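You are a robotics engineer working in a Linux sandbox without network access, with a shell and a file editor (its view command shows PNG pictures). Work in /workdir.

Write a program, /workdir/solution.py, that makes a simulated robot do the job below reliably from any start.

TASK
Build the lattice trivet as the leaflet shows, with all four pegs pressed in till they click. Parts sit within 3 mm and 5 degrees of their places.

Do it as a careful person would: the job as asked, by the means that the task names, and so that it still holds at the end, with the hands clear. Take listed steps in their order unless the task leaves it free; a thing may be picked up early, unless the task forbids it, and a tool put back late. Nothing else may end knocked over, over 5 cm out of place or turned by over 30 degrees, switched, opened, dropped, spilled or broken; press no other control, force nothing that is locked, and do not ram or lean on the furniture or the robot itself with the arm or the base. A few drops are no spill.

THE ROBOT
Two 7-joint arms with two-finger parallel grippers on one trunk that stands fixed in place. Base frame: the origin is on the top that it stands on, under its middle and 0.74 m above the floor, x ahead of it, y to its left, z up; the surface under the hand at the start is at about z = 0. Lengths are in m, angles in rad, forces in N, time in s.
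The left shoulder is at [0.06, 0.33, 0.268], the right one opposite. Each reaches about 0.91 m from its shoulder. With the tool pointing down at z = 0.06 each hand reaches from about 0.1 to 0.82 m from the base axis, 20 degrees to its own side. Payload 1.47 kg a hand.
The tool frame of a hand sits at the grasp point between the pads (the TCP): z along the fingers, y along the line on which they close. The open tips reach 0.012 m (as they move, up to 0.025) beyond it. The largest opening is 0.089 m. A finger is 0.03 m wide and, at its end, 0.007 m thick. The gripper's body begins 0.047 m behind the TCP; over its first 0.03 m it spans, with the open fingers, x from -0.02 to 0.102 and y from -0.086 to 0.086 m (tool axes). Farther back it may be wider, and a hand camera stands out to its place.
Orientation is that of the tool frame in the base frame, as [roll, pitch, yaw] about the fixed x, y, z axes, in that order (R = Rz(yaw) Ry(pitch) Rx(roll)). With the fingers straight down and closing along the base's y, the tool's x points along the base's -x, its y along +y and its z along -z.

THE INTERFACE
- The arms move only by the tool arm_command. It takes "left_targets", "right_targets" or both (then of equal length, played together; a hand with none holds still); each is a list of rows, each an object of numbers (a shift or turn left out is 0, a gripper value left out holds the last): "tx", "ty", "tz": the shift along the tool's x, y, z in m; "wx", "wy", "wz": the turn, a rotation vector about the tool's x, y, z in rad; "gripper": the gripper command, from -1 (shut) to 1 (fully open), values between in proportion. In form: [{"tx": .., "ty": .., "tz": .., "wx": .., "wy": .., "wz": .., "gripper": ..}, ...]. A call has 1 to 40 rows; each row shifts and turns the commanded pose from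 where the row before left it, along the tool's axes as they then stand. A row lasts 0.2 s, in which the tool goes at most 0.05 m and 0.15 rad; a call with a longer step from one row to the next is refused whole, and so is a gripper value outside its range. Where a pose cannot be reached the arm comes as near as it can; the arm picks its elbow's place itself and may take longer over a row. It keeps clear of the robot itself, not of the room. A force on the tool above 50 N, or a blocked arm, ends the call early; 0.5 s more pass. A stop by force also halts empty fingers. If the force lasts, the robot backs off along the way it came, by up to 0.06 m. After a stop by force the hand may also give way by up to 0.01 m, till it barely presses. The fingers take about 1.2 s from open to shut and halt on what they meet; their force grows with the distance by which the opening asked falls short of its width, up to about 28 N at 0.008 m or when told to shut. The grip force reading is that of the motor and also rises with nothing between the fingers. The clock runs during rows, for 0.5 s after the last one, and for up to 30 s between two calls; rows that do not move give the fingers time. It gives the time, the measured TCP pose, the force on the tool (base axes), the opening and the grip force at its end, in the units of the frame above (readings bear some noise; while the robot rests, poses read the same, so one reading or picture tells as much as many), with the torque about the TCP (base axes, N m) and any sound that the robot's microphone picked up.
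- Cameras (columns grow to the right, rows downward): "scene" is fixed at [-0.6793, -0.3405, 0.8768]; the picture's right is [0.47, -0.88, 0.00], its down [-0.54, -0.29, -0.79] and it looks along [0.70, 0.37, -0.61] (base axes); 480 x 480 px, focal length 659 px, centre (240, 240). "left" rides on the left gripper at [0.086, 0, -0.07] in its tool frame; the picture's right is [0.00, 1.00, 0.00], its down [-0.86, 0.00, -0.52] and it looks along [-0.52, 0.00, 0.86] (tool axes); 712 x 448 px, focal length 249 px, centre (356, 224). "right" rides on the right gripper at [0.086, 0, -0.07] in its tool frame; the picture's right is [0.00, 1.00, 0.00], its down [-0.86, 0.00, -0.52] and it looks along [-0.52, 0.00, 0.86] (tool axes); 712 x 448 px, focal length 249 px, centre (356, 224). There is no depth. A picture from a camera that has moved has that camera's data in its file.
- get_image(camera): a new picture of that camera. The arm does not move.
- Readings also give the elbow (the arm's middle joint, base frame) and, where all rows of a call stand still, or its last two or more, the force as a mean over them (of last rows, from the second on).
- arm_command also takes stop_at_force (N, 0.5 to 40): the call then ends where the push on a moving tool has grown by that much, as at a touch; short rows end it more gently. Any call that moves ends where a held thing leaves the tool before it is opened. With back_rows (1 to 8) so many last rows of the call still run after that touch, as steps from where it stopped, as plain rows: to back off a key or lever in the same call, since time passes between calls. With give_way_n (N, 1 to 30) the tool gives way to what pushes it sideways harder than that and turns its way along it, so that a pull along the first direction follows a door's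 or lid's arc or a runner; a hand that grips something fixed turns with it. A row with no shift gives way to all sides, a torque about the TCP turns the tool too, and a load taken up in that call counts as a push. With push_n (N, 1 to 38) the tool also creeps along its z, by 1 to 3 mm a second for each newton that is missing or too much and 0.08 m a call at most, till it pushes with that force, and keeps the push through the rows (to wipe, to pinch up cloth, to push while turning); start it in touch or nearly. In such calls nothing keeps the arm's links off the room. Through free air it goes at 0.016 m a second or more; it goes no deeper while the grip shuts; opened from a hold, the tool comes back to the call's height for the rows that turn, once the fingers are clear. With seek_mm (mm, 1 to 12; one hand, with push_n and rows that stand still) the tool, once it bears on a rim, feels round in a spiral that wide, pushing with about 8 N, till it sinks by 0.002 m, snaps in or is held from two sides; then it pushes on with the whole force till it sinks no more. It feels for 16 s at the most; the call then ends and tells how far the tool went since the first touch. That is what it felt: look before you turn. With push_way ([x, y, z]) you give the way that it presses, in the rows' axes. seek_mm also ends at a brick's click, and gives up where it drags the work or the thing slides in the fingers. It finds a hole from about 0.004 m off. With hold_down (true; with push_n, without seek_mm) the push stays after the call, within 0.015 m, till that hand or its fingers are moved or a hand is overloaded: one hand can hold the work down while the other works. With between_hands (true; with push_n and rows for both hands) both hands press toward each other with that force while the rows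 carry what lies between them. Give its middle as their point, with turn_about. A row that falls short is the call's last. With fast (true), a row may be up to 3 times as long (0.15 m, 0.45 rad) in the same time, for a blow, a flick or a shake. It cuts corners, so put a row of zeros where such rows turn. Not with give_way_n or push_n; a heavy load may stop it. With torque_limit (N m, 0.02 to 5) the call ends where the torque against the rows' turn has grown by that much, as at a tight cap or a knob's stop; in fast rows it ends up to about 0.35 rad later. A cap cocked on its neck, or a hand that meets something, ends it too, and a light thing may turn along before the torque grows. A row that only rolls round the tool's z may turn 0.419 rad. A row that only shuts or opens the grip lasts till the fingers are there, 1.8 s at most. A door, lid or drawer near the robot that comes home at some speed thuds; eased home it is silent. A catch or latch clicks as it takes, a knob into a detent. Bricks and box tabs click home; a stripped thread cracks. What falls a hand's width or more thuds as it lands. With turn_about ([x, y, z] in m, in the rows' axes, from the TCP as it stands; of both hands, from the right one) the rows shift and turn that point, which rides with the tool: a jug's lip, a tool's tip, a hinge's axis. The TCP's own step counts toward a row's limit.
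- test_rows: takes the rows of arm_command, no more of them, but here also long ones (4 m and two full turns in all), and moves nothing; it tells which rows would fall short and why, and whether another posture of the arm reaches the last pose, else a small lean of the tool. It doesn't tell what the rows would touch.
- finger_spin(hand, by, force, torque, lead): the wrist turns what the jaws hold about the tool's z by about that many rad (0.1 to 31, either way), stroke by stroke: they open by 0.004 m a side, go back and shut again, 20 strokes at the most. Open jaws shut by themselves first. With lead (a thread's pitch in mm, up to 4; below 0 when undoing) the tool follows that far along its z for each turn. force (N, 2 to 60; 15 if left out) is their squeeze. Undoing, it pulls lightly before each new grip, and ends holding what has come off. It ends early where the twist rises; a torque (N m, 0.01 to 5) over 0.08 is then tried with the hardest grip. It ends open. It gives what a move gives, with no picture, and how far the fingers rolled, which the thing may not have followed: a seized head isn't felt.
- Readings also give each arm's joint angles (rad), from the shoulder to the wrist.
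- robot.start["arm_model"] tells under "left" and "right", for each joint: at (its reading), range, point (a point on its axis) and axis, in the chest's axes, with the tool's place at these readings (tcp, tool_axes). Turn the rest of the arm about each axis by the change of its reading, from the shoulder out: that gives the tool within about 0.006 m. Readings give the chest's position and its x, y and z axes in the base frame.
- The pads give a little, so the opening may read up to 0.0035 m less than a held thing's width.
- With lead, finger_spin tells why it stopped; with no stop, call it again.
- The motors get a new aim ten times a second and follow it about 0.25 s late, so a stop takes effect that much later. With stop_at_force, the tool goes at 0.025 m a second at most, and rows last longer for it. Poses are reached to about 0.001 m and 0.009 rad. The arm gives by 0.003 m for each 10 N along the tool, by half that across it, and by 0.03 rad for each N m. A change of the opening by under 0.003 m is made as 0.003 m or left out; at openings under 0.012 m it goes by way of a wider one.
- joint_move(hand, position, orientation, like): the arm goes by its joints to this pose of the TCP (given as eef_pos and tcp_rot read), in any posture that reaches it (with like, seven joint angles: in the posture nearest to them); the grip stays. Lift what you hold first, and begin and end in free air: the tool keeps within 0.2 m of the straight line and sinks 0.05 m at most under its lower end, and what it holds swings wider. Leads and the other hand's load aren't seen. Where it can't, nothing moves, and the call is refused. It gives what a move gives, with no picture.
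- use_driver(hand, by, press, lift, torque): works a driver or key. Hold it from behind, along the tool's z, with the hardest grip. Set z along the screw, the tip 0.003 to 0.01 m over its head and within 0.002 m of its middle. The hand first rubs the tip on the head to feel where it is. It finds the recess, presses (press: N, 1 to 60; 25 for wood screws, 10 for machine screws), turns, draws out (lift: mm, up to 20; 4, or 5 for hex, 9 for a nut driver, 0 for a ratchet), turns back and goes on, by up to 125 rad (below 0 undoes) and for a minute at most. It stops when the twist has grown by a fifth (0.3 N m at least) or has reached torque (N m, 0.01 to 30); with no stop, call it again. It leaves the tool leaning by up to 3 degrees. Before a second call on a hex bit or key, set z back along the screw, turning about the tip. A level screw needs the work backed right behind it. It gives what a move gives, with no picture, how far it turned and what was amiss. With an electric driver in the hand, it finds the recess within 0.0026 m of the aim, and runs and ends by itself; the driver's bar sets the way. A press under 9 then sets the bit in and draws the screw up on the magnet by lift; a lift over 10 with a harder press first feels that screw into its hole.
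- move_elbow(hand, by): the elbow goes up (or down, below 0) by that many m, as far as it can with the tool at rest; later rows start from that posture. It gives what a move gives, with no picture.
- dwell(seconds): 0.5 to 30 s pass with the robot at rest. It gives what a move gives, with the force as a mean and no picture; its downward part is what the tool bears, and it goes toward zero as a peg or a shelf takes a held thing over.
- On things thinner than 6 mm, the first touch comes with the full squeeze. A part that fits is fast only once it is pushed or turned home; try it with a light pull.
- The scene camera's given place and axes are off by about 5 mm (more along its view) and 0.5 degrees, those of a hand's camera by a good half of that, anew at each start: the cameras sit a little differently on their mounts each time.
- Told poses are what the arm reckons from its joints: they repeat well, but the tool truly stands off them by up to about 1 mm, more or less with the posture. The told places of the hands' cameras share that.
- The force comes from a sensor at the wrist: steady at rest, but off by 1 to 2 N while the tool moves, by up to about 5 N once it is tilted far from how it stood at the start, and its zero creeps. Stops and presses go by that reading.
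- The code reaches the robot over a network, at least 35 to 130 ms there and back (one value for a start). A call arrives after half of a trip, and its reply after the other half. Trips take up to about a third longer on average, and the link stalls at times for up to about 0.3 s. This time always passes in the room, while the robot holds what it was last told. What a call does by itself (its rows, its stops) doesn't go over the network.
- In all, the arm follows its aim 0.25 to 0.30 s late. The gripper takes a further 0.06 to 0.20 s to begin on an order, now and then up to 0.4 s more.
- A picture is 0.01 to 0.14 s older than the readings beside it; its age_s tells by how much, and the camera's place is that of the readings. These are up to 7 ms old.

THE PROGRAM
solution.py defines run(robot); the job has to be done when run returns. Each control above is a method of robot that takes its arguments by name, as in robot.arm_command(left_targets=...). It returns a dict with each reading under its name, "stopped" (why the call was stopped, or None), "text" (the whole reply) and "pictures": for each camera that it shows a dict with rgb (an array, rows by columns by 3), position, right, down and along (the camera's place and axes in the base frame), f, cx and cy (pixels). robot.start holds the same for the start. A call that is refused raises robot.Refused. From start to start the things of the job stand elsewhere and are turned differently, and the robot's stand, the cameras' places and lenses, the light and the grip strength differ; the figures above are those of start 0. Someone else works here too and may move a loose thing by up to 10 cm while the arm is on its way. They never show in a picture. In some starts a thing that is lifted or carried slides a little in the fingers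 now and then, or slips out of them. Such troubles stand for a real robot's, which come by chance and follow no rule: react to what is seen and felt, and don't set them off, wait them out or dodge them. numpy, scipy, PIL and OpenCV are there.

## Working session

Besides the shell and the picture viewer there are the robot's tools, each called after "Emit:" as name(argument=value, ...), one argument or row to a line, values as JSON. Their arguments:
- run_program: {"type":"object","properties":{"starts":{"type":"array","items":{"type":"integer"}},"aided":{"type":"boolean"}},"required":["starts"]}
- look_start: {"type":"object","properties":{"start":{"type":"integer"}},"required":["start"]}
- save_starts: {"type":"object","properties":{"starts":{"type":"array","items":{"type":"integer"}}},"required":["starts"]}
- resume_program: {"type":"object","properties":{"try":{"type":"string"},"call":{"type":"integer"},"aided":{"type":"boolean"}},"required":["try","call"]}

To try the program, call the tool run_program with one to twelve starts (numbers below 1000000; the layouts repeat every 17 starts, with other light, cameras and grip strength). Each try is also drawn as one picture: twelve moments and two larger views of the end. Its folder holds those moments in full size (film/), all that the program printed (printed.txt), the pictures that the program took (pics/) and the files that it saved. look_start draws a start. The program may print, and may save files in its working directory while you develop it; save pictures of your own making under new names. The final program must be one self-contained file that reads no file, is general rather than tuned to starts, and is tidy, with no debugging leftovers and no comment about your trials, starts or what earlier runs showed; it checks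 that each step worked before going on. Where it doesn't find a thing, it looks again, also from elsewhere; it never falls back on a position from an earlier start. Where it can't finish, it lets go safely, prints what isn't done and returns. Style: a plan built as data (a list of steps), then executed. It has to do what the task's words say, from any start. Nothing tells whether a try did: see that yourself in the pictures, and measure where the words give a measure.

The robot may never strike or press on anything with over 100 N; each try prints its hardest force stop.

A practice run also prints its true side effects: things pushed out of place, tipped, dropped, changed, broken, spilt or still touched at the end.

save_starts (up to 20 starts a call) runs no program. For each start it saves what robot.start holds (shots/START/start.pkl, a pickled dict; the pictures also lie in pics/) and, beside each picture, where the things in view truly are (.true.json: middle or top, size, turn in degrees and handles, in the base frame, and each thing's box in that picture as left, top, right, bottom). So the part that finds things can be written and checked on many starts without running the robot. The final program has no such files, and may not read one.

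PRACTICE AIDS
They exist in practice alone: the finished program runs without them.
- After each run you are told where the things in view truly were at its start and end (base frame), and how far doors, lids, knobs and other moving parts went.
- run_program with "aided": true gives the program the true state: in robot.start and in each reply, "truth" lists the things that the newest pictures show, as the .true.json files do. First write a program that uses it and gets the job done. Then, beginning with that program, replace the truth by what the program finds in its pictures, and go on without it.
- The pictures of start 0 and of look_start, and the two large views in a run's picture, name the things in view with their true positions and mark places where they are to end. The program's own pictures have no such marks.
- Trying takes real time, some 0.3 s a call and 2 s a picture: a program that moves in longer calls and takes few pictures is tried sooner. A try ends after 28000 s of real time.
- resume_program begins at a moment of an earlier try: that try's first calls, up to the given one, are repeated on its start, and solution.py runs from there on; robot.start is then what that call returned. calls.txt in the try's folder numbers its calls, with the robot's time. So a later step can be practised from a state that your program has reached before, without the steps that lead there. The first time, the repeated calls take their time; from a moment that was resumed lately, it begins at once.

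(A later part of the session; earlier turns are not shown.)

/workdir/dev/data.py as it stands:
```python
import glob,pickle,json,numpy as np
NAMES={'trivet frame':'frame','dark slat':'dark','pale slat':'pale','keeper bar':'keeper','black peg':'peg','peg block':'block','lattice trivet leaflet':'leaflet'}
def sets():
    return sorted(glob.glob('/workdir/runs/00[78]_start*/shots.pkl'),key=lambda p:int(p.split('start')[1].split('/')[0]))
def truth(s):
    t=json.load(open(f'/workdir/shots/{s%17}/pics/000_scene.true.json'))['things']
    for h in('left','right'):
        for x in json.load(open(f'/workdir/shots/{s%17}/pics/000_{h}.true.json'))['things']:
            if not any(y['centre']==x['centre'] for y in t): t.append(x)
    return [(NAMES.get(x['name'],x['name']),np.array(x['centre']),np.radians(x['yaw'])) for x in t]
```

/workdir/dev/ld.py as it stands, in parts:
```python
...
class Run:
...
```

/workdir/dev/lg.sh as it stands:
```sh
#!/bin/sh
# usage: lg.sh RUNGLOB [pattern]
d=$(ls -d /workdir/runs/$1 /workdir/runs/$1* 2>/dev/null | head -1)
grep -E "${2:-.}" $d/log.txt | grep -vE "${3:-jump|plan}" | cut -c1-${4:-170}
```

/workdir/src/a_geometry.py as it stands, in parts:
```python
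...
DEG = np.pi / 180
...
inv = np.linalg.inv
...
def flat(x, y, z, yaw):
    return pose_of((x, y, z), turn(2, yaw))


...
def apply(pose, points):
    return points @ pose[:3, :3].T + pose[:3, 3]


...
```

```bash
cd /workdir; sh dev/lg.sh 025_start0 . 'jump|plan' 150 | awk '/STEP lay keeper 1/{f=1} f' | head -120
```

```text
[54|363] STEP lay keeper 1
[55|370] see keeper 0.948 [ 1.64  0.22 -0.25 -0.03 -1.64  0.98] -0.6415
[55|374] grip 17.3 [ 0.3  -0.01  0.01  1.59 -2.   -2.91]
[56|377] held (0.87, 193) [-0.5  -0.3   0.36  0.11 -0.41  1.26] 17.3 T[-1.  0.  0.] tilt 0
[57|382] held (0.88, 194) [ 0.07  0.09 -1.14 -0.15  5.55 -0.47] 17.3 T[-0.  1.  0.] tilt 0
[57|382] frame (0.92, 395) [ 0.01 -0.22 -0.23  5.47 -5.79  1.49]
[58|385] held (0.84, 195) [-0.02 -0.01 -0.22 -0.1  -1.91  0.01] 17.3 T[ 0. -0. -0.] tilt 0
[58|385] frame (0.84, 395) [ 0.27 -0.3  -0.07 -2.04 -1.34 -1.61]
[58|388] entered [-0.2 -0.3  0.4] [ 0.17  0.39  5.03 -1.1  -2.74  1.23]
[58|393] press 6 0.3697 [-0.3 -0.3  1.4]
[59|397] frame (0.87, 498) [-0.39  0.29  0.01 -0.32  0.87  0.31]
[59|397] holds lay keeper 1 0.928 [ 0.12 -0.11  0.31 -0.25  0.59 -1.45]
[59|397] STEP lay keeper 2
[60|404] see keeper 0.956 [ 0.88  0.36 -0.43  0.04 -1.47  1.15] -0.6542
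[60|408] grip 17.3 [-0.04  0.07  0.1  -1.59 -2.    0.27]
[61|411] held (0.92, 195) [ 0.24 -0.28 -0.03 -0.17 -1.51 -0.99] 17.3 T[-0. -0.  1.] tilt 0
[62|415] held (0.89, 193) [ 0.06  0.05  0.39  0.08  4.24 -1.32] 17.3 T[-0.  1.  0.] tilt 1
[62|415] frame (0.87, 282) [-0.35  0.15  0.31  1.76 -0.21  0.99]
[63|418] held (0.87, 194) [ 0.08 -0.    0.15  0.07  2.3  -0.49] 17.3 T[0. 0. 1.] tilt 1
[63|418] frame (0.84, 233) [-0.08  0.21 -0.11 -3.56  2.3  -0.57]
[63|421] entered [-0.1  0.2  0.7] [ 0.02 -0.15  6.7   3.45 -1.39  1.11]
[63|426] press 6 0.2461 [-0.1  0.1  1.5]
[64|430] frame (0.9, 426) [-0.1   0.31  0.21 -3.95 -2.49 -0.83]
[64|430] holds lay keeper 2 0.944 [-0.03 -0.23  0.36 -1.06 -0.91 -0.07]
[64|430] STEP press in peg 1
[65|437] see peg 1 [-0.5  -0.68  0.    0.    0.    0.  ] 4.215
[65|441] grip 15.2 [ 0.26 -0.23  0.09  2.59 -0.   -1.69]
[66|444] held (0.88, 52) [ 0.1   0.07  0.08  1.34  0.66 -0.  ] 15.2 T[-0.  0. -0.] tilt 1
[67|448] held (1.0, 52) [-0.07 -0.    0.12  1.11  1.   -0.01] 15.2 T[ 0.  1. -0.] tilt 0
[67|448] frame (0.72, 615) [ 1.13 -0.55 -0.71 -1.66  2.39 -2.17]
[68|451] held (0.98, 52) [ 0.02 -0.02  0.03  0.85  0.16 -0.  ] 15.2 T[-1.  1.  0.] tilt 0
[68|451] frame (0.7, 620) [-0.   -0.5  -0.25  4.57  0.82  3.82]
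[68|454] hole 1 [ 0.34 -0.03 20.   -0.   -0.02  0.  ]
[68|457] entered [-0.6  0.9  3.9] [ 0.17 -0.05 15.64 -2.22  1.53 -3.12]
[68|458] pushed [-1.6  1.   7.7] [ 0.22  0.05 14.34 -0.23  3.53 -3.11]
[68|468] press 8 13.5 [-1.1  0.   6.7]
[68|469] press 14 7.096 [-2.4  1.4 13. ]
[68|470] press 19 6.196 [-1.9  1.7 19.1]
[68|471] press 24 5.196 [ 0.1  0.1 22.8]
[68|472]    ! arm_command  {'heard': 'snap'}
[68|472] press 29 0.496 [-1.9  3.  30.6]
[69|478] frame (0.68, 667) [-0.03  0.12  0.5   0.21  2.75 -2.37]
[69|478] holds press in peg 1 0.7083 [-0.15 -0.36  0.6   0.34  0.44 -0.  ]
[69|478] STEP press in peg 2
[70|485] see peg 0.9792 [ 0.88 -0.89  0.01  0.    0.    0.  ] 3.961
[70|489] grip 15.2 [-0.15 -0.27  0.14  1.59  0.    1.31]
[71|492] held (0.94, 50) [ 0.1   0.28  0.14  1.47  0.87 -0.01] 15.2 T[-0. -0. -0.] tilt 1
[72|496] held (0.98, 50) [-0.05 -0.01  0.07  1.37  0.37 -0.  ] 15.2 T[-0.  0. -0.] tilt 1
[72|496] frame (0.84, 639) [-0.21  0.42  0.47  0.08 -1.93 -0.59]
[73|499] held (0.98, 50) [ 0.02  0.02  0.03  1.19 -0.28  0.  ] 15.2 T[-1.  0. -0.] tilt 1
[73|499] frame (0.85, 623) [ 0.29 -0.18 -0.02  0.08 -0.01 -1.95]
[73|500] hole 1 [ 0.23 -0.5  20.    0.   -0.02  0.  ]
[73|503] entered [ 0.7 -0.8  1.4] [-0.29 -0.61 14.81  3.69  3.04  2.81]
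[73|504] pushed [-1.2  0.8  7.6] [-0.28 -0.4  12.61  3.69  1.04  4.81]
[73|511] press 8 9.214 [-0.5 -0.2  4.2]
[73|512] press 14 5.614 [-2.9  0.5 12.9]
[73|513] press 19 1.514 [ 1.3  0.1 11.5]
[73|514]    ! arm_command  {'heard': 'snap'}
[73|514] press 24 -0.1855 [ 0.2  0.3 20.7]
[74|521] frame (0.84, 658) [-0.15 -0.13  0.02  0.04  1.69  3.41]
[74|521] holds press in peg 2 0.8958 [ 0.07 -0.48  0.7   0.42 -0.95  0.  ]
[74|521] STEP press in peg 3
[75|529] see peg 1 [-0.1   0.27 -0.   -0.   -0.    0.  ] 4.126
[75|533] grip 15.2 [-0.39  0.21 -0.3   1.59 -2.    2.1 ]
[76|536] held (0.94, 51) [ 0.57 -0.07 -0.11 -0.04 -1.02 -0.  ] 15.2 T[-1.  1.  0.] tilt 0
[77|540] held (0.98, 51) [ 0.14 -0.   -0.18  0.03 -1.12 -0.  ] 15.2 T[-1.  1.  0.] tilt 0
[77|540] frame (0.62, 526) [-0.8   0.77 -0.48  1.56 -1.91 -0.35]
[78|543] held (0.94, 51) [ 0.12 -0.04 -0.18 -0.18 -0.74  0.  ] 15.2 T[-1.  1.  0.] tilt 0
[78|543] frame (0.66, 487) [-0.15 -0.4  -0.3   2.08 -4.64  1.84]
[78|544] hole 1 [-4.05 -3.59 19.99 -0.01 -0.01  0.  ]
[78|544] TROUBLE the keeper's hole is not in line
[78|544] STEP recover0
[80|549] refind 0.7632 [ 0.21  1.62 -0.03  0.32  4.56  0.64]
[81|553] held (0.98, 50) [ 0.08  0.06 -0.13  0.28 -0.14  0.  ] 15.2 T[-1.  1.  0.] tilt 0
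[87|578] refind 0.8145 [-0.08 -2.12  0.22 -1.17 -0.61 -4.32]
[90|587] refind 0.7965 [ 0.78 -0.28  0.44  0.57 -1.6   0.86]
[90|587] holds lay dark slat 1 0.7331 [ 0.11  0.64 -0.07 -6.41  3.86  0.62]
[90|587] holds lay dark slat 2 0.6369 [-0.03  0.55  0.16 -2.9   2.14 -0.68]
[90|587] holds lay dark slat 3 0.8375 [ 0.04  0.57 -0.48  7.81 -2.2  -0.69]
[90|587] holds lay dark slat 4 0.7127 [ 0.11  0.53 -0.39  3.84  3.83  1.37]
[90|587] holds lay pale slat 1 0.7037 [  0.3   -0.37  -0.09 -12.79   2.87   2.56]
[90|587] holds lay pale slat 2 0.8326 [ 0.81 -0.26 -0.1  -6.78  3.62  1.91]
[90|587] holds lay pale slat 3 0.9389 [ 1.2  -0.16 -0.08 -2.02  2.08  3.73]
[90|587] holds lay pale slat 4 0.7964 [ 0.81 -0.3  -0.23 -7.62  3.82  2.61]
[90|587] holds lay keeper 1 0.6795 [ 0.73  0.35 -0.82  1.08  8.49 -0.84]
[90|587] holds lay keeper 2 0.2908 [ 0.37 -0.12 -0.26  2.22 -2.28  0.35]
[90|587] holds press in peg 1 0.86 [ 0.23  0.17  0.8   0.07  0.58 -0.  ]
[90|587] holds press in peg 2 0.72 [ 0.06  0.32 -0.84  0.09  3.7  -0.  ]
[90|587] holds press in peg 3 0.1 [-0.96 -0.52 -0.79  0.42 -6.65  0.01]
[90|587] holds press in peg 4 0.2745 [ 1.56 -0.2  -0.97  0.14  9.62 -0.01]
[90|587] found True {}
[90|587] STEP lay keeper 2
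[90|591] no way right 0.8157 [-0.15 -0.25  0.03]
[90|591] cannot right
[90|594] no way left 0.8433 [-0.13 -0.27  0.03]
[90|594] cannot left
[90|597] no way right 0.08289 [-0.18 -0.23  0.03]
[90|597] cannot right
[90|599]    test ot's body; short by 0.679 m and 2.007 rad; no clear posture reaches the last pose from here; it does with the tool turned by [-0.367,
[90|599] cannot left
[90|600]    test robot's body; short by 0.375 m and 0.14 rad; no clear posture reaches the last pose from here; it does with the tool turned by [0.0, 
[90|600] cannot left
[90|601]    test obot's body; short by 0.688 m and 2.042 rad; no clear posture reaches the last pose from here; it does with the tool turned by [0.0, 
[90|601] cannot left
[91|611] see keeper 0.3791 [-20.38   2.06   0.1    0.01   0.01   7.19] -0.7951
[91|611] TROUBLE the part is not where it was
[91|611] STEP recover1
[93|617] no way right 0.0112 [ 0.33 -0.13  0.36]
[93|617] no way right 0.0226 [ 0.33 -0.02  0.36]
[93|617] no way right 0.0001656 [ 0.21 -0.04  0.36]
[96|629] refind 0.7038 [ 0.24  0.17 -0.96 -0.99  0.1  -0.16]
[99|638] refind 0.6882 [-0.01 -0.17  0.78 -1.08  0.69 -0.96]
[99|638] holds lay dark slat 1 0.7182 [ -0.09   0.15   0.04 -10.17   1.2    0.62]
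[99|638] holds lay dark slat 2 0.6923 [-0.16  0.27 -0.13 -2.79 -0.4  -0.64]
[99|638] holds lay dark slat 3 0.7909 [ 0.24  0.22 -0.32  7.05 -6.35 -0.97]
[99|638] holds lay dark slat 4 0.6679 [-0.09  0.41 -0.69  9.12  4.96  1.43]
[99|638] holds lay pale slat 1 0.7047 [  0.26  -0.06  -0.5  -16.19  -1.72   2.26]
[99|638] holds lay pale slat 2 0.754 [ 0.44 -0.   -0.82 -5.8  -1.78  2.67]
[99|638] holds lay pale slat 3 0.9228 [ 0.65 -0.03 -0.16 -1.33  3.3   5.43]
[99|638] holds lay pale slat 4 0.75 [ -0.84  -0.33   0.2  -11.23   0.65   3.36]
```

View /workdir/runs/025_start0/film.png

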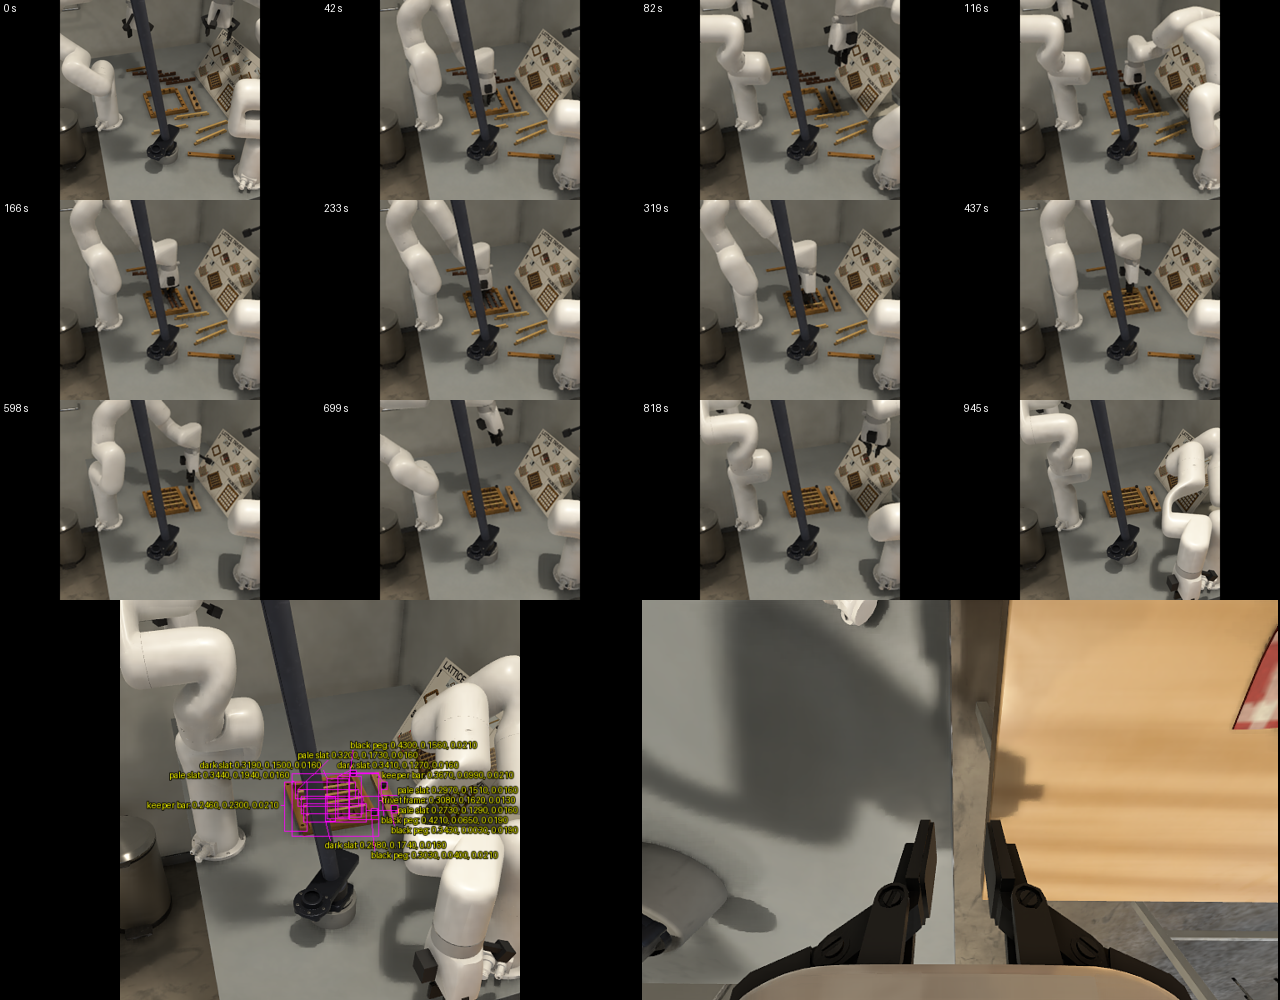

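```bash
cd /workdir/dev; cat > tr.py <<'E'
from ld import *
R=Run(sys.argv[1]); a,b=int(sys.argv[2]),int(sys.argv[3]); name=sys.argv[4]
last=None
for i in range(a,min(b,len(R.V))):
    T=R.V[i]['truth'] or []
    f=[t for t in T if t['name']=='trivet frame']
    if not f: continue
    f=f[0]; F=flat(*f['centre'][:2],0,f['turn']*DEG) if 'turn' in f else None
    if F is None: print(f.keys()); break
    s=f"{i} frame {np.array(f['centre'])*1e3} {f['turn']} t{f.get('tilt')} | "
    for t in T:
        if name in t['name']:
            p=apply(inv(F),np.array(t['centre']))*1e3
            if np.abs(p[:2]).max()<130: s+=f"{np.round(p,0)} {t['turn']-f['turn']} t{t.get('tilt')}; "
    print(s)
E
python tr.py 025_start0 56 82 keeper | cut -c1-170
```

```text
dict_keys(['name', 'centre', 'size', 'yaw', 'tilt', 'foot_top_z'])
```

```bash
cd /workdir/dev; sed -i "s/'turn'/'yaw'/g" tr.py; python tr.py 025_start0 56 82 keeper | cut -c1-170; python tr.py 025_start7 56 95 keeper | cut -c1-170 | uniq -f1
```

```text
56 frame [308. 162.  13.] -137.0 t0 | [ 1. 86. 49.] 180.0 t0; 
57 frame [308. 162.  13.] -137.0 t0 | [ 1. 88. 35.] 180.0 t0; 
58 frame [308. 162.  13.] -137.0 t0 | [ 1. 86. 21.] 180.0 t0; 
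59 frame [308. 162.  13.] -137.0 t0 | [ 1. 86. 21.] 180.0 t0; 
60 frame [308. 162.  13.] -137.0 t0 | [ 1. 86. 21.] 180.0 t0; 
61 frame [308. 162.  13.] -137.0 t0 | [ 1. 86. 21.] 180.0 t0; [ -1. -86.  51.] 0.0 t1; 
62 frame [308. 162.  13.] -137.0 t0 | [ 1. 86. 21.] 180.0 t0; [  0. -88.  37.] 0.0 t1; 
63 frame [308. 162.  13.] -137.0 t0 | [ 1. 86. 21.] 180.0 t0; [ -1. -86.  21.] 0.0 t0; 
64 frame [308. 162.  13.] -137.0 t0 | [ 1. 86. 21.] 180.0 t0; [ -1. -86.  21.] 0.0 t0; 
65 frame [308. 162.  13.] -137.0 t0 | [ 1. 86. 21.] 180.0 t0; [ -1. -86.  21.] 0.0 t0; 
66 frame [308. 162.  13.] -137.0 t0 | [ 1. 86. 21.] 180.0 t0; [ -1. -86.  21.] 0.0 t0; 
67 frame [308. 162.  13.] -137.0 t0 | [ 1. 86. 21.] 180.0 t0; [ -1. -86.  21.] 0.0 t0; 
68 frame [308. 162.  13.] -138.0 t0 | [-1. 86. 21.] 180.0 t0; [  1. -92.  21.] 0.0 t0; 
69 frame [308. 162.  13.] -138.0 t0 | [-1. 86. 21.] 180.0 t0; [  1. -92.  21.] 0.0 t0; 
70 frame [308. 162.  13.] -138.0 t0 | [-1. 86. 21.] 180.0 t0; [  1. -92.  21.] 0.0 t0; 
71 frame [308. 162.  13.] -138.0 t0 | [-1. 86. 21.] 180.0 t0; [  1. -92.  21.] 0.0 t0; 
72 frame [308. 162.  13.] -138.0 t0 | [-1. 86. 21.] 180.0 t0; [  1. -92.  21.] 0.0 t0; 
73 frame [308. 162.  13.] -137.0 t0 | [-0. 86. 21.] 179.0 t0; [ -1. -92.  21.] 0.0 t0; 
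74 frame [308. 162.  13.] -137.0 t0 | [-0. 86. 21.] 179.0 t0; [ -1. -92.  21.] 0.0 t0; 
75 frame [308. 162.  13.] -137.0 t0 | [-0. 86. 21.] 179.0 t0; [ -1. -92.  21.] 0.0 t0; 
76 frame [308. 162.  13.] -137.0 t0 | [-0. 86. 21.] 179.0 t0; [ -1. -92.  21.] 0.0 t0; 
77 frame [308. 162.  13.] -137.0 t0 | [-0. 86. 21.] 179.0 t0; [ -1. -92.  21.] 0.0 t0; 
78 frame [308. 162.  13.] -137.0 t0 | [-0. 86. 21.] 179.0 t0; [ -1. -92.  21.] 0.0 t0; 
79 frame [308. 162.  13.] -137.0 t0 | [-0. 86. 21.] 179.0 t0; [ -1. -92.  21.] 0.0 t0; 
80 frame [308. 162.  13.] -137.0 t0 | [-0. 86. 21.] 179.0 t0; [ -1. -92.  21.] 0.0 t0; 
81 frame [308. 162.  13.] -137.0 t0 | [-0. 86. 21.] 179.0 t0; [ -1. -92.  21.] 0.0 t0; 
56 frame [322. 133.  13.] -141.0 t0 | [  1. -86.  51.] 0.0 t1; 
57 frame [322. 133.  13.] -141.0 t0 | [  1. -88.  37.] 0.0 t1; 
58 frame [322. 133.  13.] -141.0 t0 | [  1. -86.  21.] 0.0 t0; 
61 frame [322. 133.  13.] -141.0 t0 | [  1. -86.  21.] 0.0 t0; [-0. 85. 51.] 0.0 t0; 
62 frame [322. 133.  13.] -141.0 t0 | [  1. -86.  21.] 0.0 t0; [ 0. 86. 36.] 0.0 t0; 
63 frame [322. 133.  13.] -141.0 t0 | [  1. -86.  21.] 0.0 t0; [ 0. 86. 21.] 0.0 t0; 
68 frame [321. 132.  13.] -141.0 t0 | [  0. -85.  21.] 0.0 t0; [-1. 86. 21.] 0.0 t0; 
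73 frame [321. 133.  13.] -141.0 t0 | [ -0. -86.  21.] 0.0 t0; [-3. 86. 21.] 0.0 t0; 
78 frame [316. 135.  13.] -140.0 t0 | [ -0. -86.  21.] 0.0 t0; [-7. 85. 21.] 0.0 t0; 
```

```bash
cd /workdir; sh dev/lg.sh 025_start7 . 'jump|plan|held|grip|see' 130 | awk '/STEP press in peg 1/{f=1} f' | head -60; cd dev; python tr.py 025_start14 70 130 keeper | cut -c1-170 | uniq -f1
```

```text
[64|432] STEP press in peg 1
[67|450] frame (0.82, 568) [-0.47  1.47 -0.42  3.12 -6.63  0.59]
[68|453] frame (0.79, 572) [-0.23  0.56  0.19 -2.49  2.15 -2.11]
[68|454] hole 1 [ 0.52  0.03 20.    0.   -0.02  0.  ]
[68|457] entered [ 0.8  0.4 -0.3] [ 0.37 -0.47 16.19 -0.44 -0.56 -1.71]
[68|458] pushed [0.5 2.5 3.8] [ 0.18 -0.38  9.79 -2.43  0.44 -0.71]
[68|466] press 8 7.194 [-1.2  0.3  6.8]
[68|467] press 14 5.194 [-0.5  0.5 10.7]
[68|468]    ! arm_command  {'heard': 'snap'}
[68|468] press 19 0.4942 [-2.4  2.3 18.7]
[69|474] frame (0.79, 561) [ 0.2  -0.09  0.12 -0.89  0.9   1.07]
[69|474] holds press in peg 1 1 [-0.33 -0.15 -0.25  0.12 -3.34  0.  ]
[69|474] STEP press in peg 2
[72|492] frame (0.68, 246) [-0.03 -1.88  0.06  0.21 -0.27 -0.27]
[73|495] frame (0.68, 234) [ 0.   -0.65  0.13  1.79  0.01 -1.7 ]
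[73|496] hole 1 [-1.34  0.53 20.   -0.   -0.01 -0.  ]
[73|499] entered [ 1.4 -1.2  0.9] [-0.54  0.37 15.16 -2.12  5.85  1.98]
[73|500] pushed [-0.6 -0.1  7. ] [-0.52  0.15 12.57 -4.08 -5.16  2.  ]
[73|510] press 8 13.16 [ 0.1 -2.3  4.4]
[73|511] press 14 12.36 [-0.3 -0.2 13.8]
[73|512] press 19 9.86 [ 0.5 -3.  16. ]
[73|513]    ! arm_command  {'heard': 'snap'}
[73|513] press 24 1.661 [ 1.8 -6.3 13.1]
[73|514] press 29 -0.5402 [-1.9 -3.2 26.9]
[74|520] frame (0.7, 269) [-0.13 -0.4   0.11 -0.34 -1.82 -0.49]
[74|520] holds press in peg 2 0.5714 [ 0.27  0.26 -0.01 -0.27  1.87  0.  ]
[74|520] STEP press in peg 3
[77|538] frame (0.76, 698) [ 1.53  1.63 -0.84 -0.22  0.85  3.29]
[78|541] SLID (0.66, 50)
[78|541] frame (0.75, 762) [-0.23  0.11  0.04 -1.18 -0.01  0.01]
[78|542] hole 1 [-1.51 -2.29 20.01  0.   -0.02 -0.  ]
[78|549] entered [ 0.  -0.1 -0.4] [ 3.35 -1.07 17.45  2.06 -8.27 -6.53]
[78|550] pushed [-0.8  0.   6.8] [ 1.78 -0.35 13.95  6.05 -0.28 -5.21]
[78|557] press 8 1.498 [ 0.3  0.4 -0.3]
[78|558] press 14 -9.302 [-0.3  0.9 12.8]
[78|559] press 19 -9.302 [ 0.2 -0.1 16.8]
[78|560] press 24 -9.302 [ 0.   0.6 22.2]
[78|561] press 29 -9.301 [-0.3  0.1 29. ]
[78|562] press 34 -9.301 [ 1.8  0.8 31.5]
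[78|563] press 38 -9.302 [ 2.6 -0.1 36.1]
[78|564] press 38 -9.401 [ 2.6 -0.2 36.1]
[79|570] TROUBLE the frame is not where it was
[79|570] STEP recover0
[87|596] refind 0.8825 [ 1.02 -5.56  0.33 -1.59  4.13 -3.77]
[90|605] refind 0.8077 [ 1.75  0.38  0.54  3.33  3.32 -0.93]
[90|605] holds lay dark slat 1 0.7165 [ -0.19   0.     1.38  -6.13 -14.35  -1.23]
[90|605] holds lay dark slat 2 0.7868 [-0.41  0.38  0.58 12.15  5.11  4.24]
[90|605] holds lay dark slat 3 0.697 [ 0.09  0.07  0.3   1.83 -5.06  2.5 ]
[90|605] holds lay dark slat 4 0.6361 [ 0.03 -0.03  0.35  2.51 -3.61  0.65]
[90|605] holds lay pale slat 1 0.6639 [ -0.14  -0.67  -0.75 -36.45 -13.49  -0.13]
[90|605] holds lay pale slat 2 0.7025 [ -0.06  -0.2   -0.92  -6.3  -12.08   0.78]
[90|605] holds lay pale slat 3 0.9217 [  0.65   0.05   0.14 -11.74   8.07  -4.67]
[90|605] holds lay pale slat 4 0.7008 [  0.15  -0.2    0.3  -26.98   2.34  -0.77]
[90|605] holds lay keeper 1 0.6578 [-0.22  0.16  0.56 -0.14  3.36 -2.16]
[90|605] holds lay keeper 2 0.7805 [-0.68 -0.49  0.05  0.87 -4.57 -0.38]
[90|605] holds press in peg 1 0.6909 [-0.2  -0.01 -1.62 -0.13 -1.03 -0.  ]
[90|605] holds press in peg 2 0.9245 [-0.2  -0.13  1.33 -0.15 -1.18 -0.  ]
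[90|605] holds press in peg 3 0 [-0.44 -0.29 -0.1   0.23 -3.47  0.  ]
[90|605] holds press in peg 4 0 [-0.42  0.18 -0.   -0.15 -2.94 -0.  ]
[90|605] found True {'peg': 1}
70 frame [310. 154.  13.] -150.0 t0 | 
80 frame [310. 154.  13.] -150.0 t0 | [ -2. -85.  50.] 179.0 t1; 
81 frame [310. 154.  13.] -150.0 t0 | [ -1. -88.  36.] 179.0 t1; 
82 frame [310. 154.  13.] -150.0 t0 | [ -1. -87.  21.] 179.0 t0; 
85 frame [310. 154.  13.] -150.0 t0 | [ -1. -87.  21.] 179.0 t0; [ 0. 86. 46.] 0.0 t9; 
86 frame [310. 154.  13.] -150.0 t0 | [ -1. -87.  21.] 179.0 t0; [ 1. 87. 36.] 0.0 t5; 
87 frame [310. 154.  13.] -150.0 t0 | [ -1. -87.  21.] 179.0 t0; [ 1. 86. 49.] -1.0 t5; 
88 frame [310. 154.  13.] -150.0 t0 | [ -1. -87.  21.] 179.0 t0; [ 1. 87. 36.] -1.0 t5; 
89 frame [310. 154.  13.] -150.0 t0 | [ -1. -87.  21.] 179.0 t0; [-0. 88. 21.] -1.0 t0; 
118 frame [311. 154.  13.] -150.0 t0 | [  1. -87.  21.] 179.0 t0; [ 5. 91. 21.] 2.0 t0; 
123 frame [310. 154.  13.] -150.0 t0 | [ -1. -86.  21.] 179.0 t0; [ 4. 91. 21.] 3.0 t0; 
```

```bash
cd /workdir; sh dev/lg.sh 025_start14 'STEP|TROUBLE|holds|press|entered|pushed|hole|snap' 'jump|plan|held|grip|see' 110 | awk '/STEP lay pale slat 4/{f=1} f' | head -130
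```

```text
[49|319] STEP lay pale slat 4
[53|347] entered False 7.216 [-0.2  0.2  2.3]
[53|353] press 6 -0.02844 [-0.1  0.5  0.7]
[54|357] holds lay pale slat 4 0.9534 [  3.09   0.04   3.02  -0.71 -23.06   1.33]
[54|357] TROUBLE the part does not sit in its place
[54|357] STEP recover0
[65|392] holds lay dark slat 1 0.5988 [ 0.1   0.23  0.59  3.67 -0.57  5.24]
[65|392] holds lay dark slat 2 0.6505 [-0.24  0.29  0.26  1.96  2.23 -0.88]
[65|392] holds lay dark slat 3 0.6815 [ 0.22  0.19  0.23  1.32 -4.09 -1.13]
[65|392] holds lay dark slat 4 0.7708 [ 0.11 -0.01  0.5  -2.63 -3.54 -1.55]
[65|392] holds lay pale slat 1 0.9753 [  0.21  -0.95  -0.98 -44.22  -5.05   0.78]
[65|392] holds lay pale slat 2 0.6414 [  0.03  -2.01  -2.78 -67.32  -0.     1.04]
[65|392] holds lay pale slat 3 0.8679 [ 0.57  0.35  1.17 12.31  0.39  0.17]
[65|392] holds lay pale slat 4 0.9305 [  0.23  -0.49   0.54 -31.76  -0.21   1.17]
[65|392] holds lay keeper 1 0.5421 [ -0.47   0.23  -5.44 -14.12  44.96  -2.56]
[65|392] holds lay keeper 2 0.4222 [ 1.44 -0.68  0.34 38.6  13.56  1.02]
[65|392] holds press in peg 1 0.18 [ 0.4  -0.18  0.13  0.01  3.14 -0.  ]
[65|392] holds press in peg 2 0.194 [-0.08  0.13 -1.32  0.07  5.25 -0.  ]
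[65|392] holds press in peg 3 0.08861 [-0.12 -0.59 -1.03 -0.17 -1.62 -0.  ]
[65|392] holds press in peg 4 0.06 [ 0.06  0.22 -0.52 -0.08  0.56  0.  ]
[65|392] STEP lay pale slat 2
[65|392] TROUBLE no hand can carry the part
[65|392] STEP recover1
[76|425] holds lay dark slat 1 0.6127 [ -0.36   0.13   0.48 -13.19   2.2    2.37]
[76|425] holds lay dark slat 2 0.734 [  0.01   0.29   0.36 -12.33  -3.69  -0.84]
[76|425] holds lay dark slat 3 0.6431 [-0.31  0.2  -0.16 -4.19  7.82 -2.29]
[76|425] holds lay dark slat 4 0.6903 [-0.19  0.27  0.16  1.67 -0.95  2.01]
[76|425] holds lay pale slat 1 0.7286 [  0.03   0.51  -0.82  11.55 -11.55   3.15]
[76|425] holds lay pale slat 2 0.7126 [  0.13  -0.62  -1.86 -25.43  -7.72   4.6 ]
[76|425] holds lay pale slat 3 0.7992 [-0.02  0.29  0.18  5.65 -0.17  0.88]
[76|425] holds lay pale slat 4 0.7524 [ 0.39  0.67  0.62 19.28 -4.09  1.65]
[76|425] holds lay keeper 1 0.09906 [ -0.42   1.82  -3.71 -27.79 -13.38   4.46]
[76|425] holds lay keeper 2 0.5863 [-0.02  0.25 -9.18 11.44  1.17  1.24]
[76|425] holds press in peg 1 0.2368 [ 0.49  0.57 -0.25 -0.37 10.27  0.02]
[76|425] holds press in peg 2 0.02 [-0.11  0.79 -0.74 -0.61 -1.05 -0.  ]
[76|425] holds press in peg 3 0.3067 [-0.49 -1.31 -0.12  1.61  6.68 -0.04]
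[76|425] holds press in peg 4 0.08333 [-1.04  0.6  -1.36 -0.44 -0.98 -0.  ]
[76|425] STEP lay pale slat 2
[76|430] press 6 -0.02528 [ 0.1 -0.2  0.4]
[77|434] holds lay pale slat 2 0.9751 [ -0.11  -0.02   1.03   0.38 -13.01   2.72]
[77|434] STEP lay pale slat 4
[77|439] press 6 -0.544 [-0.1  0.   0.8]
[78|443] holds lay pale slat 4 0.9802 [  0.38   0.11   1.19  -2.56 -17.47   1.55]
[78|443] STEP lay keeper 1
[82|467] entered [-0.1  0.1 -0.4] [ 0.25 -0.08  7.36  0.21 -3.12 -3.62]
[82|472] press 6 0.1357 [ 0.  -0.3  0.8]
[83|476] holds lay keeper 1 0.872 [ 0.41 -0.55  0.48  0.17  1.62 -0.84]
[83|476] STEP lay keeper 2
[87|506] entered [-1.   0.6  3.3] [-0.58  1.48  9.01  1.55  2.86  3.79]
[89|519] entered [-0.9  0.8  3.2] [-0.35  1.44  8.97 -3.86 -0.89 -1.02]
[89|528] press 6 3.742 [ 0.3 -0.1  0.7]
[89|529] press 14 3.642 [0.2 0.5 1.1]
[90|533] holds lay keeper 2 0.7208 [ -5.08   0.3    5.46  -0.29  42.29 -10.07]
[90|533] TROUBLE the part does not sit in its place
[90|533] STEP recover2
[101|568] holds lay dark slat 1 0.592 [-0.27  0.05  0.84  3.55 -3.66  5.51]
[101|568] holds lay dark slat 2 0.6667 [-0.54 -0.11  0.43  3.17  3.71  2.96]
[101|568] holds lay dark slat 3 0.7215 [-0.36 -0.02  0.08  4.95  0.28  2.02]
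[101|568] holds lay dark slat 4 0.7556 [-0.21 -0.03  0.33  3.12 -5.22  0.64]
[101|568] holds lay pale slat 1 0.9916 [ -0.53  -0.57  -0.98 -47.37 -11.11   1.72]
[101|568] holds lay pale slat 2 0.7105 [  -0.48   -3.19   -3.42 -129.2    10.59    0.42]
[101|568] holds lay pale slat 3 0.8636 [-0.08  0.9   1.37 20.86  1.51  1.28]
[101|568] holds lay pale slat 4 0.9012 [  0.07  -0.13   0.78 -34.03  -0.04   1.82]
[101|568] holds lay keeper 1 0.9134 [ 0.2  -1.01 -0.31 19.9  -0.36 -1.44]
[101|568] holds lay keeper 2 0.4583 [ -0.74  -0.04   2.4  -15.06  35.26  10.83]
[101|568] holds press in peg 1 0.02 [ 0.09 -0.09  0.12  0.09  0.81 -0.  ]
[101|568] holds press in peg 2 0.1094 [-0.1  -0.45  0.19 -0.7   1.59  0.  ]
[101|568] holds press in peg 3 0 [-0.32 -0.11  0.1  -0.12 -1.53 -0.  ]
[101|568] holds press in peg 4 0.1282 [-0.75  0.11 -0.01 -0.31 -2.08 -0.  ]
[101|568] STEP lay pale slat 2
[101|568] TROUBLE no hand can carry the part
[101|568] STEP recover3
[112|601] holds lay dark slat 1 0.6572 [ -0.47  -0.23  -0.   -10.93   3.73   2.63]
[112|601] holds lay dark slat 2 0.7524 [ -0.05  -0.22   0.36 -11.7   -3.82   2.32]
[112|601] holds lay dark slat 3 0.6616 [-0.08 -0.18  0.39 -4.38  1.2   0.49]
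[112|601] holds lay dark slat 4 0.6711 [-0.11 -0.22  0.47 -4.19 -6.66  1.98]
[112|601] holds lay pale slat 1 0.722 [ -0.56   0.78  -0.48  15.37 -10.02   2.58]
[112|601] holds lay pale slat 2 0.8438 [  0.08  -0.37  -1.31 -18.47   0.85   1.83]
[112|601] holds lay pale slat 3 0.8 [-0.17  0.4  -0.28  8.84 -2.84  0.83]
[112|601] holds lay pale slat 4 0.6947 [ 0.14  0.74  0.16 20.84 -7.86  1.93]
[112|601] holds lay keeper 1 0.8545 [ 0.27 -1.11 -0.18  2.68 -6.6   2.55]
[112|601] holds lay keeper 2 0.8473 [ -0.91   1.43  -0.34  -6.33   0.58 -12.62]
[112|601] holds press in peg 1 0.07547 [ 0.38 -0.35  0.16  0.18  0.21 -0.  ]
[112|601] holds press in peg 2 0.01852 [ 0.51 -0.84  0.32  0.43  3.56 -0.01]
[112|601] holds press in peg 3 0.08929 [-0.73 -1.33 -0.04  0.96 -3.71  0.01]
[112|601] holds press in peg 4 0.06667 [ 0.45  0.54  0.3  -0.67  3.29  0.01]
[112|601] STEP lay pale slat 2
[112|606] press 6 -0.07359 [ 0.3 -0.1  0.4]
[113|610] holds lay pale slat 2 0.977 [  0.55  -0.02   1.6    0.48 -19.73   3.33]
[113|610] STEP lay keeper 2
[113|615] press 6 -0.6033 [ 0.1 -0.1  0.7]
[114|619] holds lay keeper 2 0.8273 [ -0.88   0.35   0.05  -0.41   0.19 -12.77]
[114|619] STEP press in peg 1
[118|641] hole 1 [ 1.23 -0.73 20.01  0.   -0.01  0.  ]
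[118|644] entered [-0.1  0.   0.2] [ 0.46 -0.11 14.6   0.18 -2.07 -0.48]
[118|645] pushed [-0.8  1.7  7. ] [ 0.33 -0.21 12.3  -1.83  0.93  1.49]
[118|654] press 8 10.67 [-0.6  0.1  5.2]
[118|655] press 14 6.273 [-1.8  1.  11.8]
[118|656] press 19 5.172 [-0.3  1.4 17.2]
[118|657] press 24 4.672 [-0.9 -0.1 23.5]
[118|658]    ! arm_command  {'heard': 'snap'}
[118|658] press 29 0.07232 [-2.7 -0.7 30.7]
[119|664] holds press in peg 1 1 [-0.4   0.16 -0.24 -0.19 -3.39 -0.  ]
[119|664] STEP press in peg 2
[123|687] hole 1 [-0.73 -1.52 20.   -0.   -0.02 -0.  ]
[123|690] entered [-1.9  0.8  2. ] [-0.44 -0.75 14.9  -0.38  2.   -2.68]
[123|691] pushed [-1.6 -1.3  7.4] [-0.58 -0.91 13.2   1.62  2.   -3.68]
[123|698] press 8 13 [-0.7 -0.8  7.8]
[123|699] press 14 7.303 [-0.6 -2.7 12.4]
[123|700] press 19 5.503 [-1.5 -4.3 18.2]
[123|701] press 24 4.503 [-0.6 -1.7 23.2]
[123|702]    ! arm_command  {'heard': 'snap'}
[123|702] press 29 -0.09695 [-0.6 -4.9 30.5]
[124|711] holds press in peg 2 0.5745 [-0.01 -0.46 -0.38  0.31 -1.09  0.  ]
[124|711] STEP press in peg 3
[128|733] hole 1 [ 3.93 -0.1  19.99  0.   -0.01 -0.  ]
[128|733] TROUBLE the keeper's hole is not in line
```

```bash
cd /workdir; sh dev/lg.sh 025_start7 . 'plan' 150 | awk '/STEP press in peg 3/{f=1} f' | head -24; echo; sh dev/lg.sh 025_start13 . 'zzz' 150 | awk '/STEP lay keeper 2/{f=1} f' | head -36; echo;  sh dev/lg.sh 025_start1 . 'zzz' 150 | head -50 | tail -32
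```

```text
[74|520] STEP press in peg 3
[74|523] jump left [ 0.4  -0.01  0.1 ] [ 0.84  0.23 -0.07  2.17  0.02  0.75 -1.02] 0.04485
[75|527] see peg 0.9583 [-1.54  0.46 -0.    0.01 -0.   -0.  ] 4.413
[75|531] grip 14.4 [-0.28 -0.25 -0.21 -1.59 -0.    2.49]
[76|534] held (0.84, 50) [ 0.11  0.29 -0.09  0.33 -0.08 -0.  ] 14.4 T[ 0.  0. -0.] tilt 0
[76|536] jump left [0.44 0.12 0.09] [ 0.62  0.1  -0.12  2.35  0.03  0.69  0.38] 0.1131
[77|538] held (0.44, 50) [-0.03  0.03 -0.07  0.54 -0.72  0.  ] 14.4 T[1. 1. 0.] tilt 0
[77|538] frame (0.76, 698) [ 1.53  1.63 -0.84 -0.22  0.85  3.29]
[78|541] SLID (0.66, 50)
[78|541] held (0.8, 41) [  -5.24   -0.36    8.44    0.02 -166.23   -0.05] 14.4 T[  7.   1. -10.] tilt 0
[78|541] frame (0.75, 762) [-0.23  0.11  0.04 -1.18 -0.01  0.01]
[78|542] hole 1 [-1.51 -2.29 20.01  0.   -0.02 -0.  ]
[78|549] entered [ 0.  -0.1 -0.4] [ 3.35 -1.07 17.45  2.06 -8.27 -6.53]
[78|550] pushed [-0.8  0.   6.8] [ 1.78 -0.35 13.95  6.05 -0.28 -5.21]
[78|557] press 8 1.498 [ 0.3  0.4 -0.3]
[78|558] press 14 -9.302 [-0.3  0.9 12.8]
[78|559] press 19 -9.302 [ 0.2 -0.1 16.8]
[78|560] press 24 -9.302 [ 0.   0.6 22.2]
[78|561] press 29 -9.301 [-0.3  0.1 29. ]
[78|562] press 34 -9.301 [ 1.8  0.8 31.5]
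[78|563] press 38 -9.302 [ 2.6 -0.1 36.1]
[78|564] press 38 -9.401 [ 2.6 -0.2 36.1]
[79|570] TROUBLE the frame is not where it was
[79|570] STEP recover0

[62|427] STEP lay keeper 2
[62|427] plan keeper [(2.5, 'l', 0, True), (2.5, 'l', 0, True), (3.0, 'l', -32, True), (3.0, 'l', -32, True)]
[62|429] jump left [0.47 0.26 0.09] [ 0.41  0.05 -0.23  2.44 -0.05  0.64 -1.13] 0.02536
[62|430] jump left [0.52 0.46 0.07] [-0.28  0.24  0.01  2.22 -0.    0.68 -0.83] 0.008501
[63|434] see keeper 0.972 [ 0.36 -0.09 -0.35  0.11 -2.62 -1.29] -0.3131
[63|438] grip 17.1 [-0.25 -0.04  0.44 -5.59  0.   -0.6 ]
[64|441] held (0.87, 193) [-0.06 -0.2   0.11 -0.08 -6.17 -0.11] 17.1 T[-0. -0.  0.] tilt 0
[64|443] jump left [ 0.23 -0.02  0.07] [ 0.13  0.01  0.98  2.54 -0.01  0.58  0.08] 0.1052
[65|445] held (0.88, 193) [-0.    0.06  0.04  0.13  0.7   1.35] 17.1 T[ 0. -0. -0.] tilt 1
[65|450] plan keeper [(0.8, 'r', 0, False), (0.9, 'r', 0, False), (1.3, 'r', -32, False), (1.4, 'r', -32, False)]
[65|451] jump left [0.25 0.52 0.36] [-0.75 -0.7  -0.02  2.26 -0.01  1.58 -1.2 ] 0.004381
[65|454] jump right [ 0.23 -0.02  0.07] [ 0.85 -0.1   0.22  2.65  0.04  0.58 -1.05] 0.0134
[66|458] see keeper 0.94 [-0.11 -0.19 -0.87  0.06 -1.39  6.6 ] -0.8745
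[66|462] grip 17.1 [-0.05 -0.12 -0.12  3.59 -2.01 -4.01]
[67|465] held (0.89, 194) [ 0.17  0.3   0.1  -0.24 -1.5  11.26] 17.1 T[-0.  1.  0.] tilt 0
[67|467] refused it found no way there; nothing moved
[67|469] jump right [0.19 0.21 0.07] [ 1.35  0.49 -0.02  1.85  0.01  0.81 -2.79] 0.06254
[68|471] held (0.87, 194) [ 0.02  0.09  0.06 -0.09  1.27 -1.68] 17.1 T[ 1. -1.  1.] tilt 0
[68|471] frame (0.83, 253) [ 0.04 -0.55 -1.06  3.02  3.25  8.53]
[69|474] held (0.88, 194) [-0.01 -0.    0.03 -0.03  0.27  0.16] 17.1 T[ 0. -1.  0.] tilt 0
[69|474] frame (0.81, 264) [ 0.13  0.41  0.2  -5.24  1.38  0.68]
[69|481] entered [-0.6  0.2 -0.7] [ 0.01  0.07 14.9   2.74 -2.5  -4.69]
[69|486] jump right [0.29 0.21 0.1 ] [ 1.05  0.56  0.13  1.67 -0.09  0.93 -2.9 ] 0.01201
[69|487] refused it found no way there; nothing moved
[69|489] jump right [0.19 0.21 0.07] [ 1.33  0.49  0.    1.85 -0.01  0.81 -2.79] 0.0574
[70|491] held (0.87, 194) [ 0.07 -0.01  0.1  -0.12  1.61 -0.02] 17.1 T[-0. -1.  1.] tilt 0
[70|491] frame (0.8, 291) [-0.15  0.2   0.24  0.8   1.18 -1.6 ]
[70|497] TROUBLE the right arm fell short
[70|497] STEP recover0
[71|504] TROUBLE the right arm fell short
[71|504] STEP recover1
[72|511] TROUBLE the right arm fell short
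[72|511] STEP recover2
[73|518] TROUBLE the right arm fell short
[73|518] STEP recover3
[74|525] TROUBLE the right arm fell short

[12|39] STEP calibrate the left hand
[12|39] no way left 3.34 [0.21 0.22 0.14]
[12|39] no way left 2.995 [0.21 0.22 0.14]
[12|39] no way left 2.649 [0.21 0.22 0.14]
[12|39] TROUBLE the left hand cannot look at the frame
[12|39] STEP recover1
[14|45] jump left [0.4  0.42 0.36] [-0.24 -0.68 -0.06  2.35  0.06  1.17 -0.3 ] 0.009103
[15|48] jump left [0.4  0.31 0.36] [ 0.07 -0.73  0.    2.38 -0.02  1.18  0.08] 0.005821
[16|51] jump left [0.32 0.12 0.36] [ 0.68 -0.75  0.02  2.39 -0.04  1.19  0.19] 0.006728
[17|53] STEP calibrate the left hand
[17|53] no way left 3.136 [0.22 0.22 0.14]
[17|53] no way left 2.789 [0.22 0.22 0.14]
[17|53] no way left 2.442 [0.22 0.22 0.14]
[17|53] TROUBLE the left hand cannot look at the frame
[17|53] STEP recover2
[19|59] jump left [0.4  0.42 0.36] [-0.24 -0.68 -0.06  2.35  0.06  1.17 -0.3 ] 0.009103
[20|62] jump left [0.4  0.31 0.36] [ 0.07 -0.73  0.    2.38 -0.02  1.18  0.08] 0.004796
[21|65] jump left [0.32 0.12 0.36] [ 0.68 -0.75  0.02  2.39 -0.04  1.19  0.19] 0.005728
[22|67] STEP calibrate the left hand
[22|67] no way left 3.102 [0.22 0.22 0.14]
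[22|67] no way left 2.755 [0.22 0.22 0.14]
[22|67] no way left 2.431 [0.22 0.22 0.14]
[22|67] TROUBLE the left hand cannot look at the frame
[22|67] STEP recover3
[24|73] jump left [0.4  0.42 0.36] [-0.24 -0.68 -0.06  2.35  0.06  1.17 -0.3 ] 0.009103
[25|76] jump left [0.4  0.31 0.36] [ 0.07 -0.73  0.    2.38 -0.02  1.18  0.08] 0.005829
[26|79] jump left [0.32 0.12 0.36] [ 0.68 -0.75  0.02  2.39 -0.04  1.19  0.19] 0.005803
[27|81] STEP calibrate the left hand
[27|81] no way left 3.264 [0.21 0.22 0.14]
[27|81] no way left 2.919 [0.21 0.22 0.14]
[27|81] no way left 2.573 [0.21 0.22 0.14]
[27|81] TROUBLE the left hand cannot look at the frame
```

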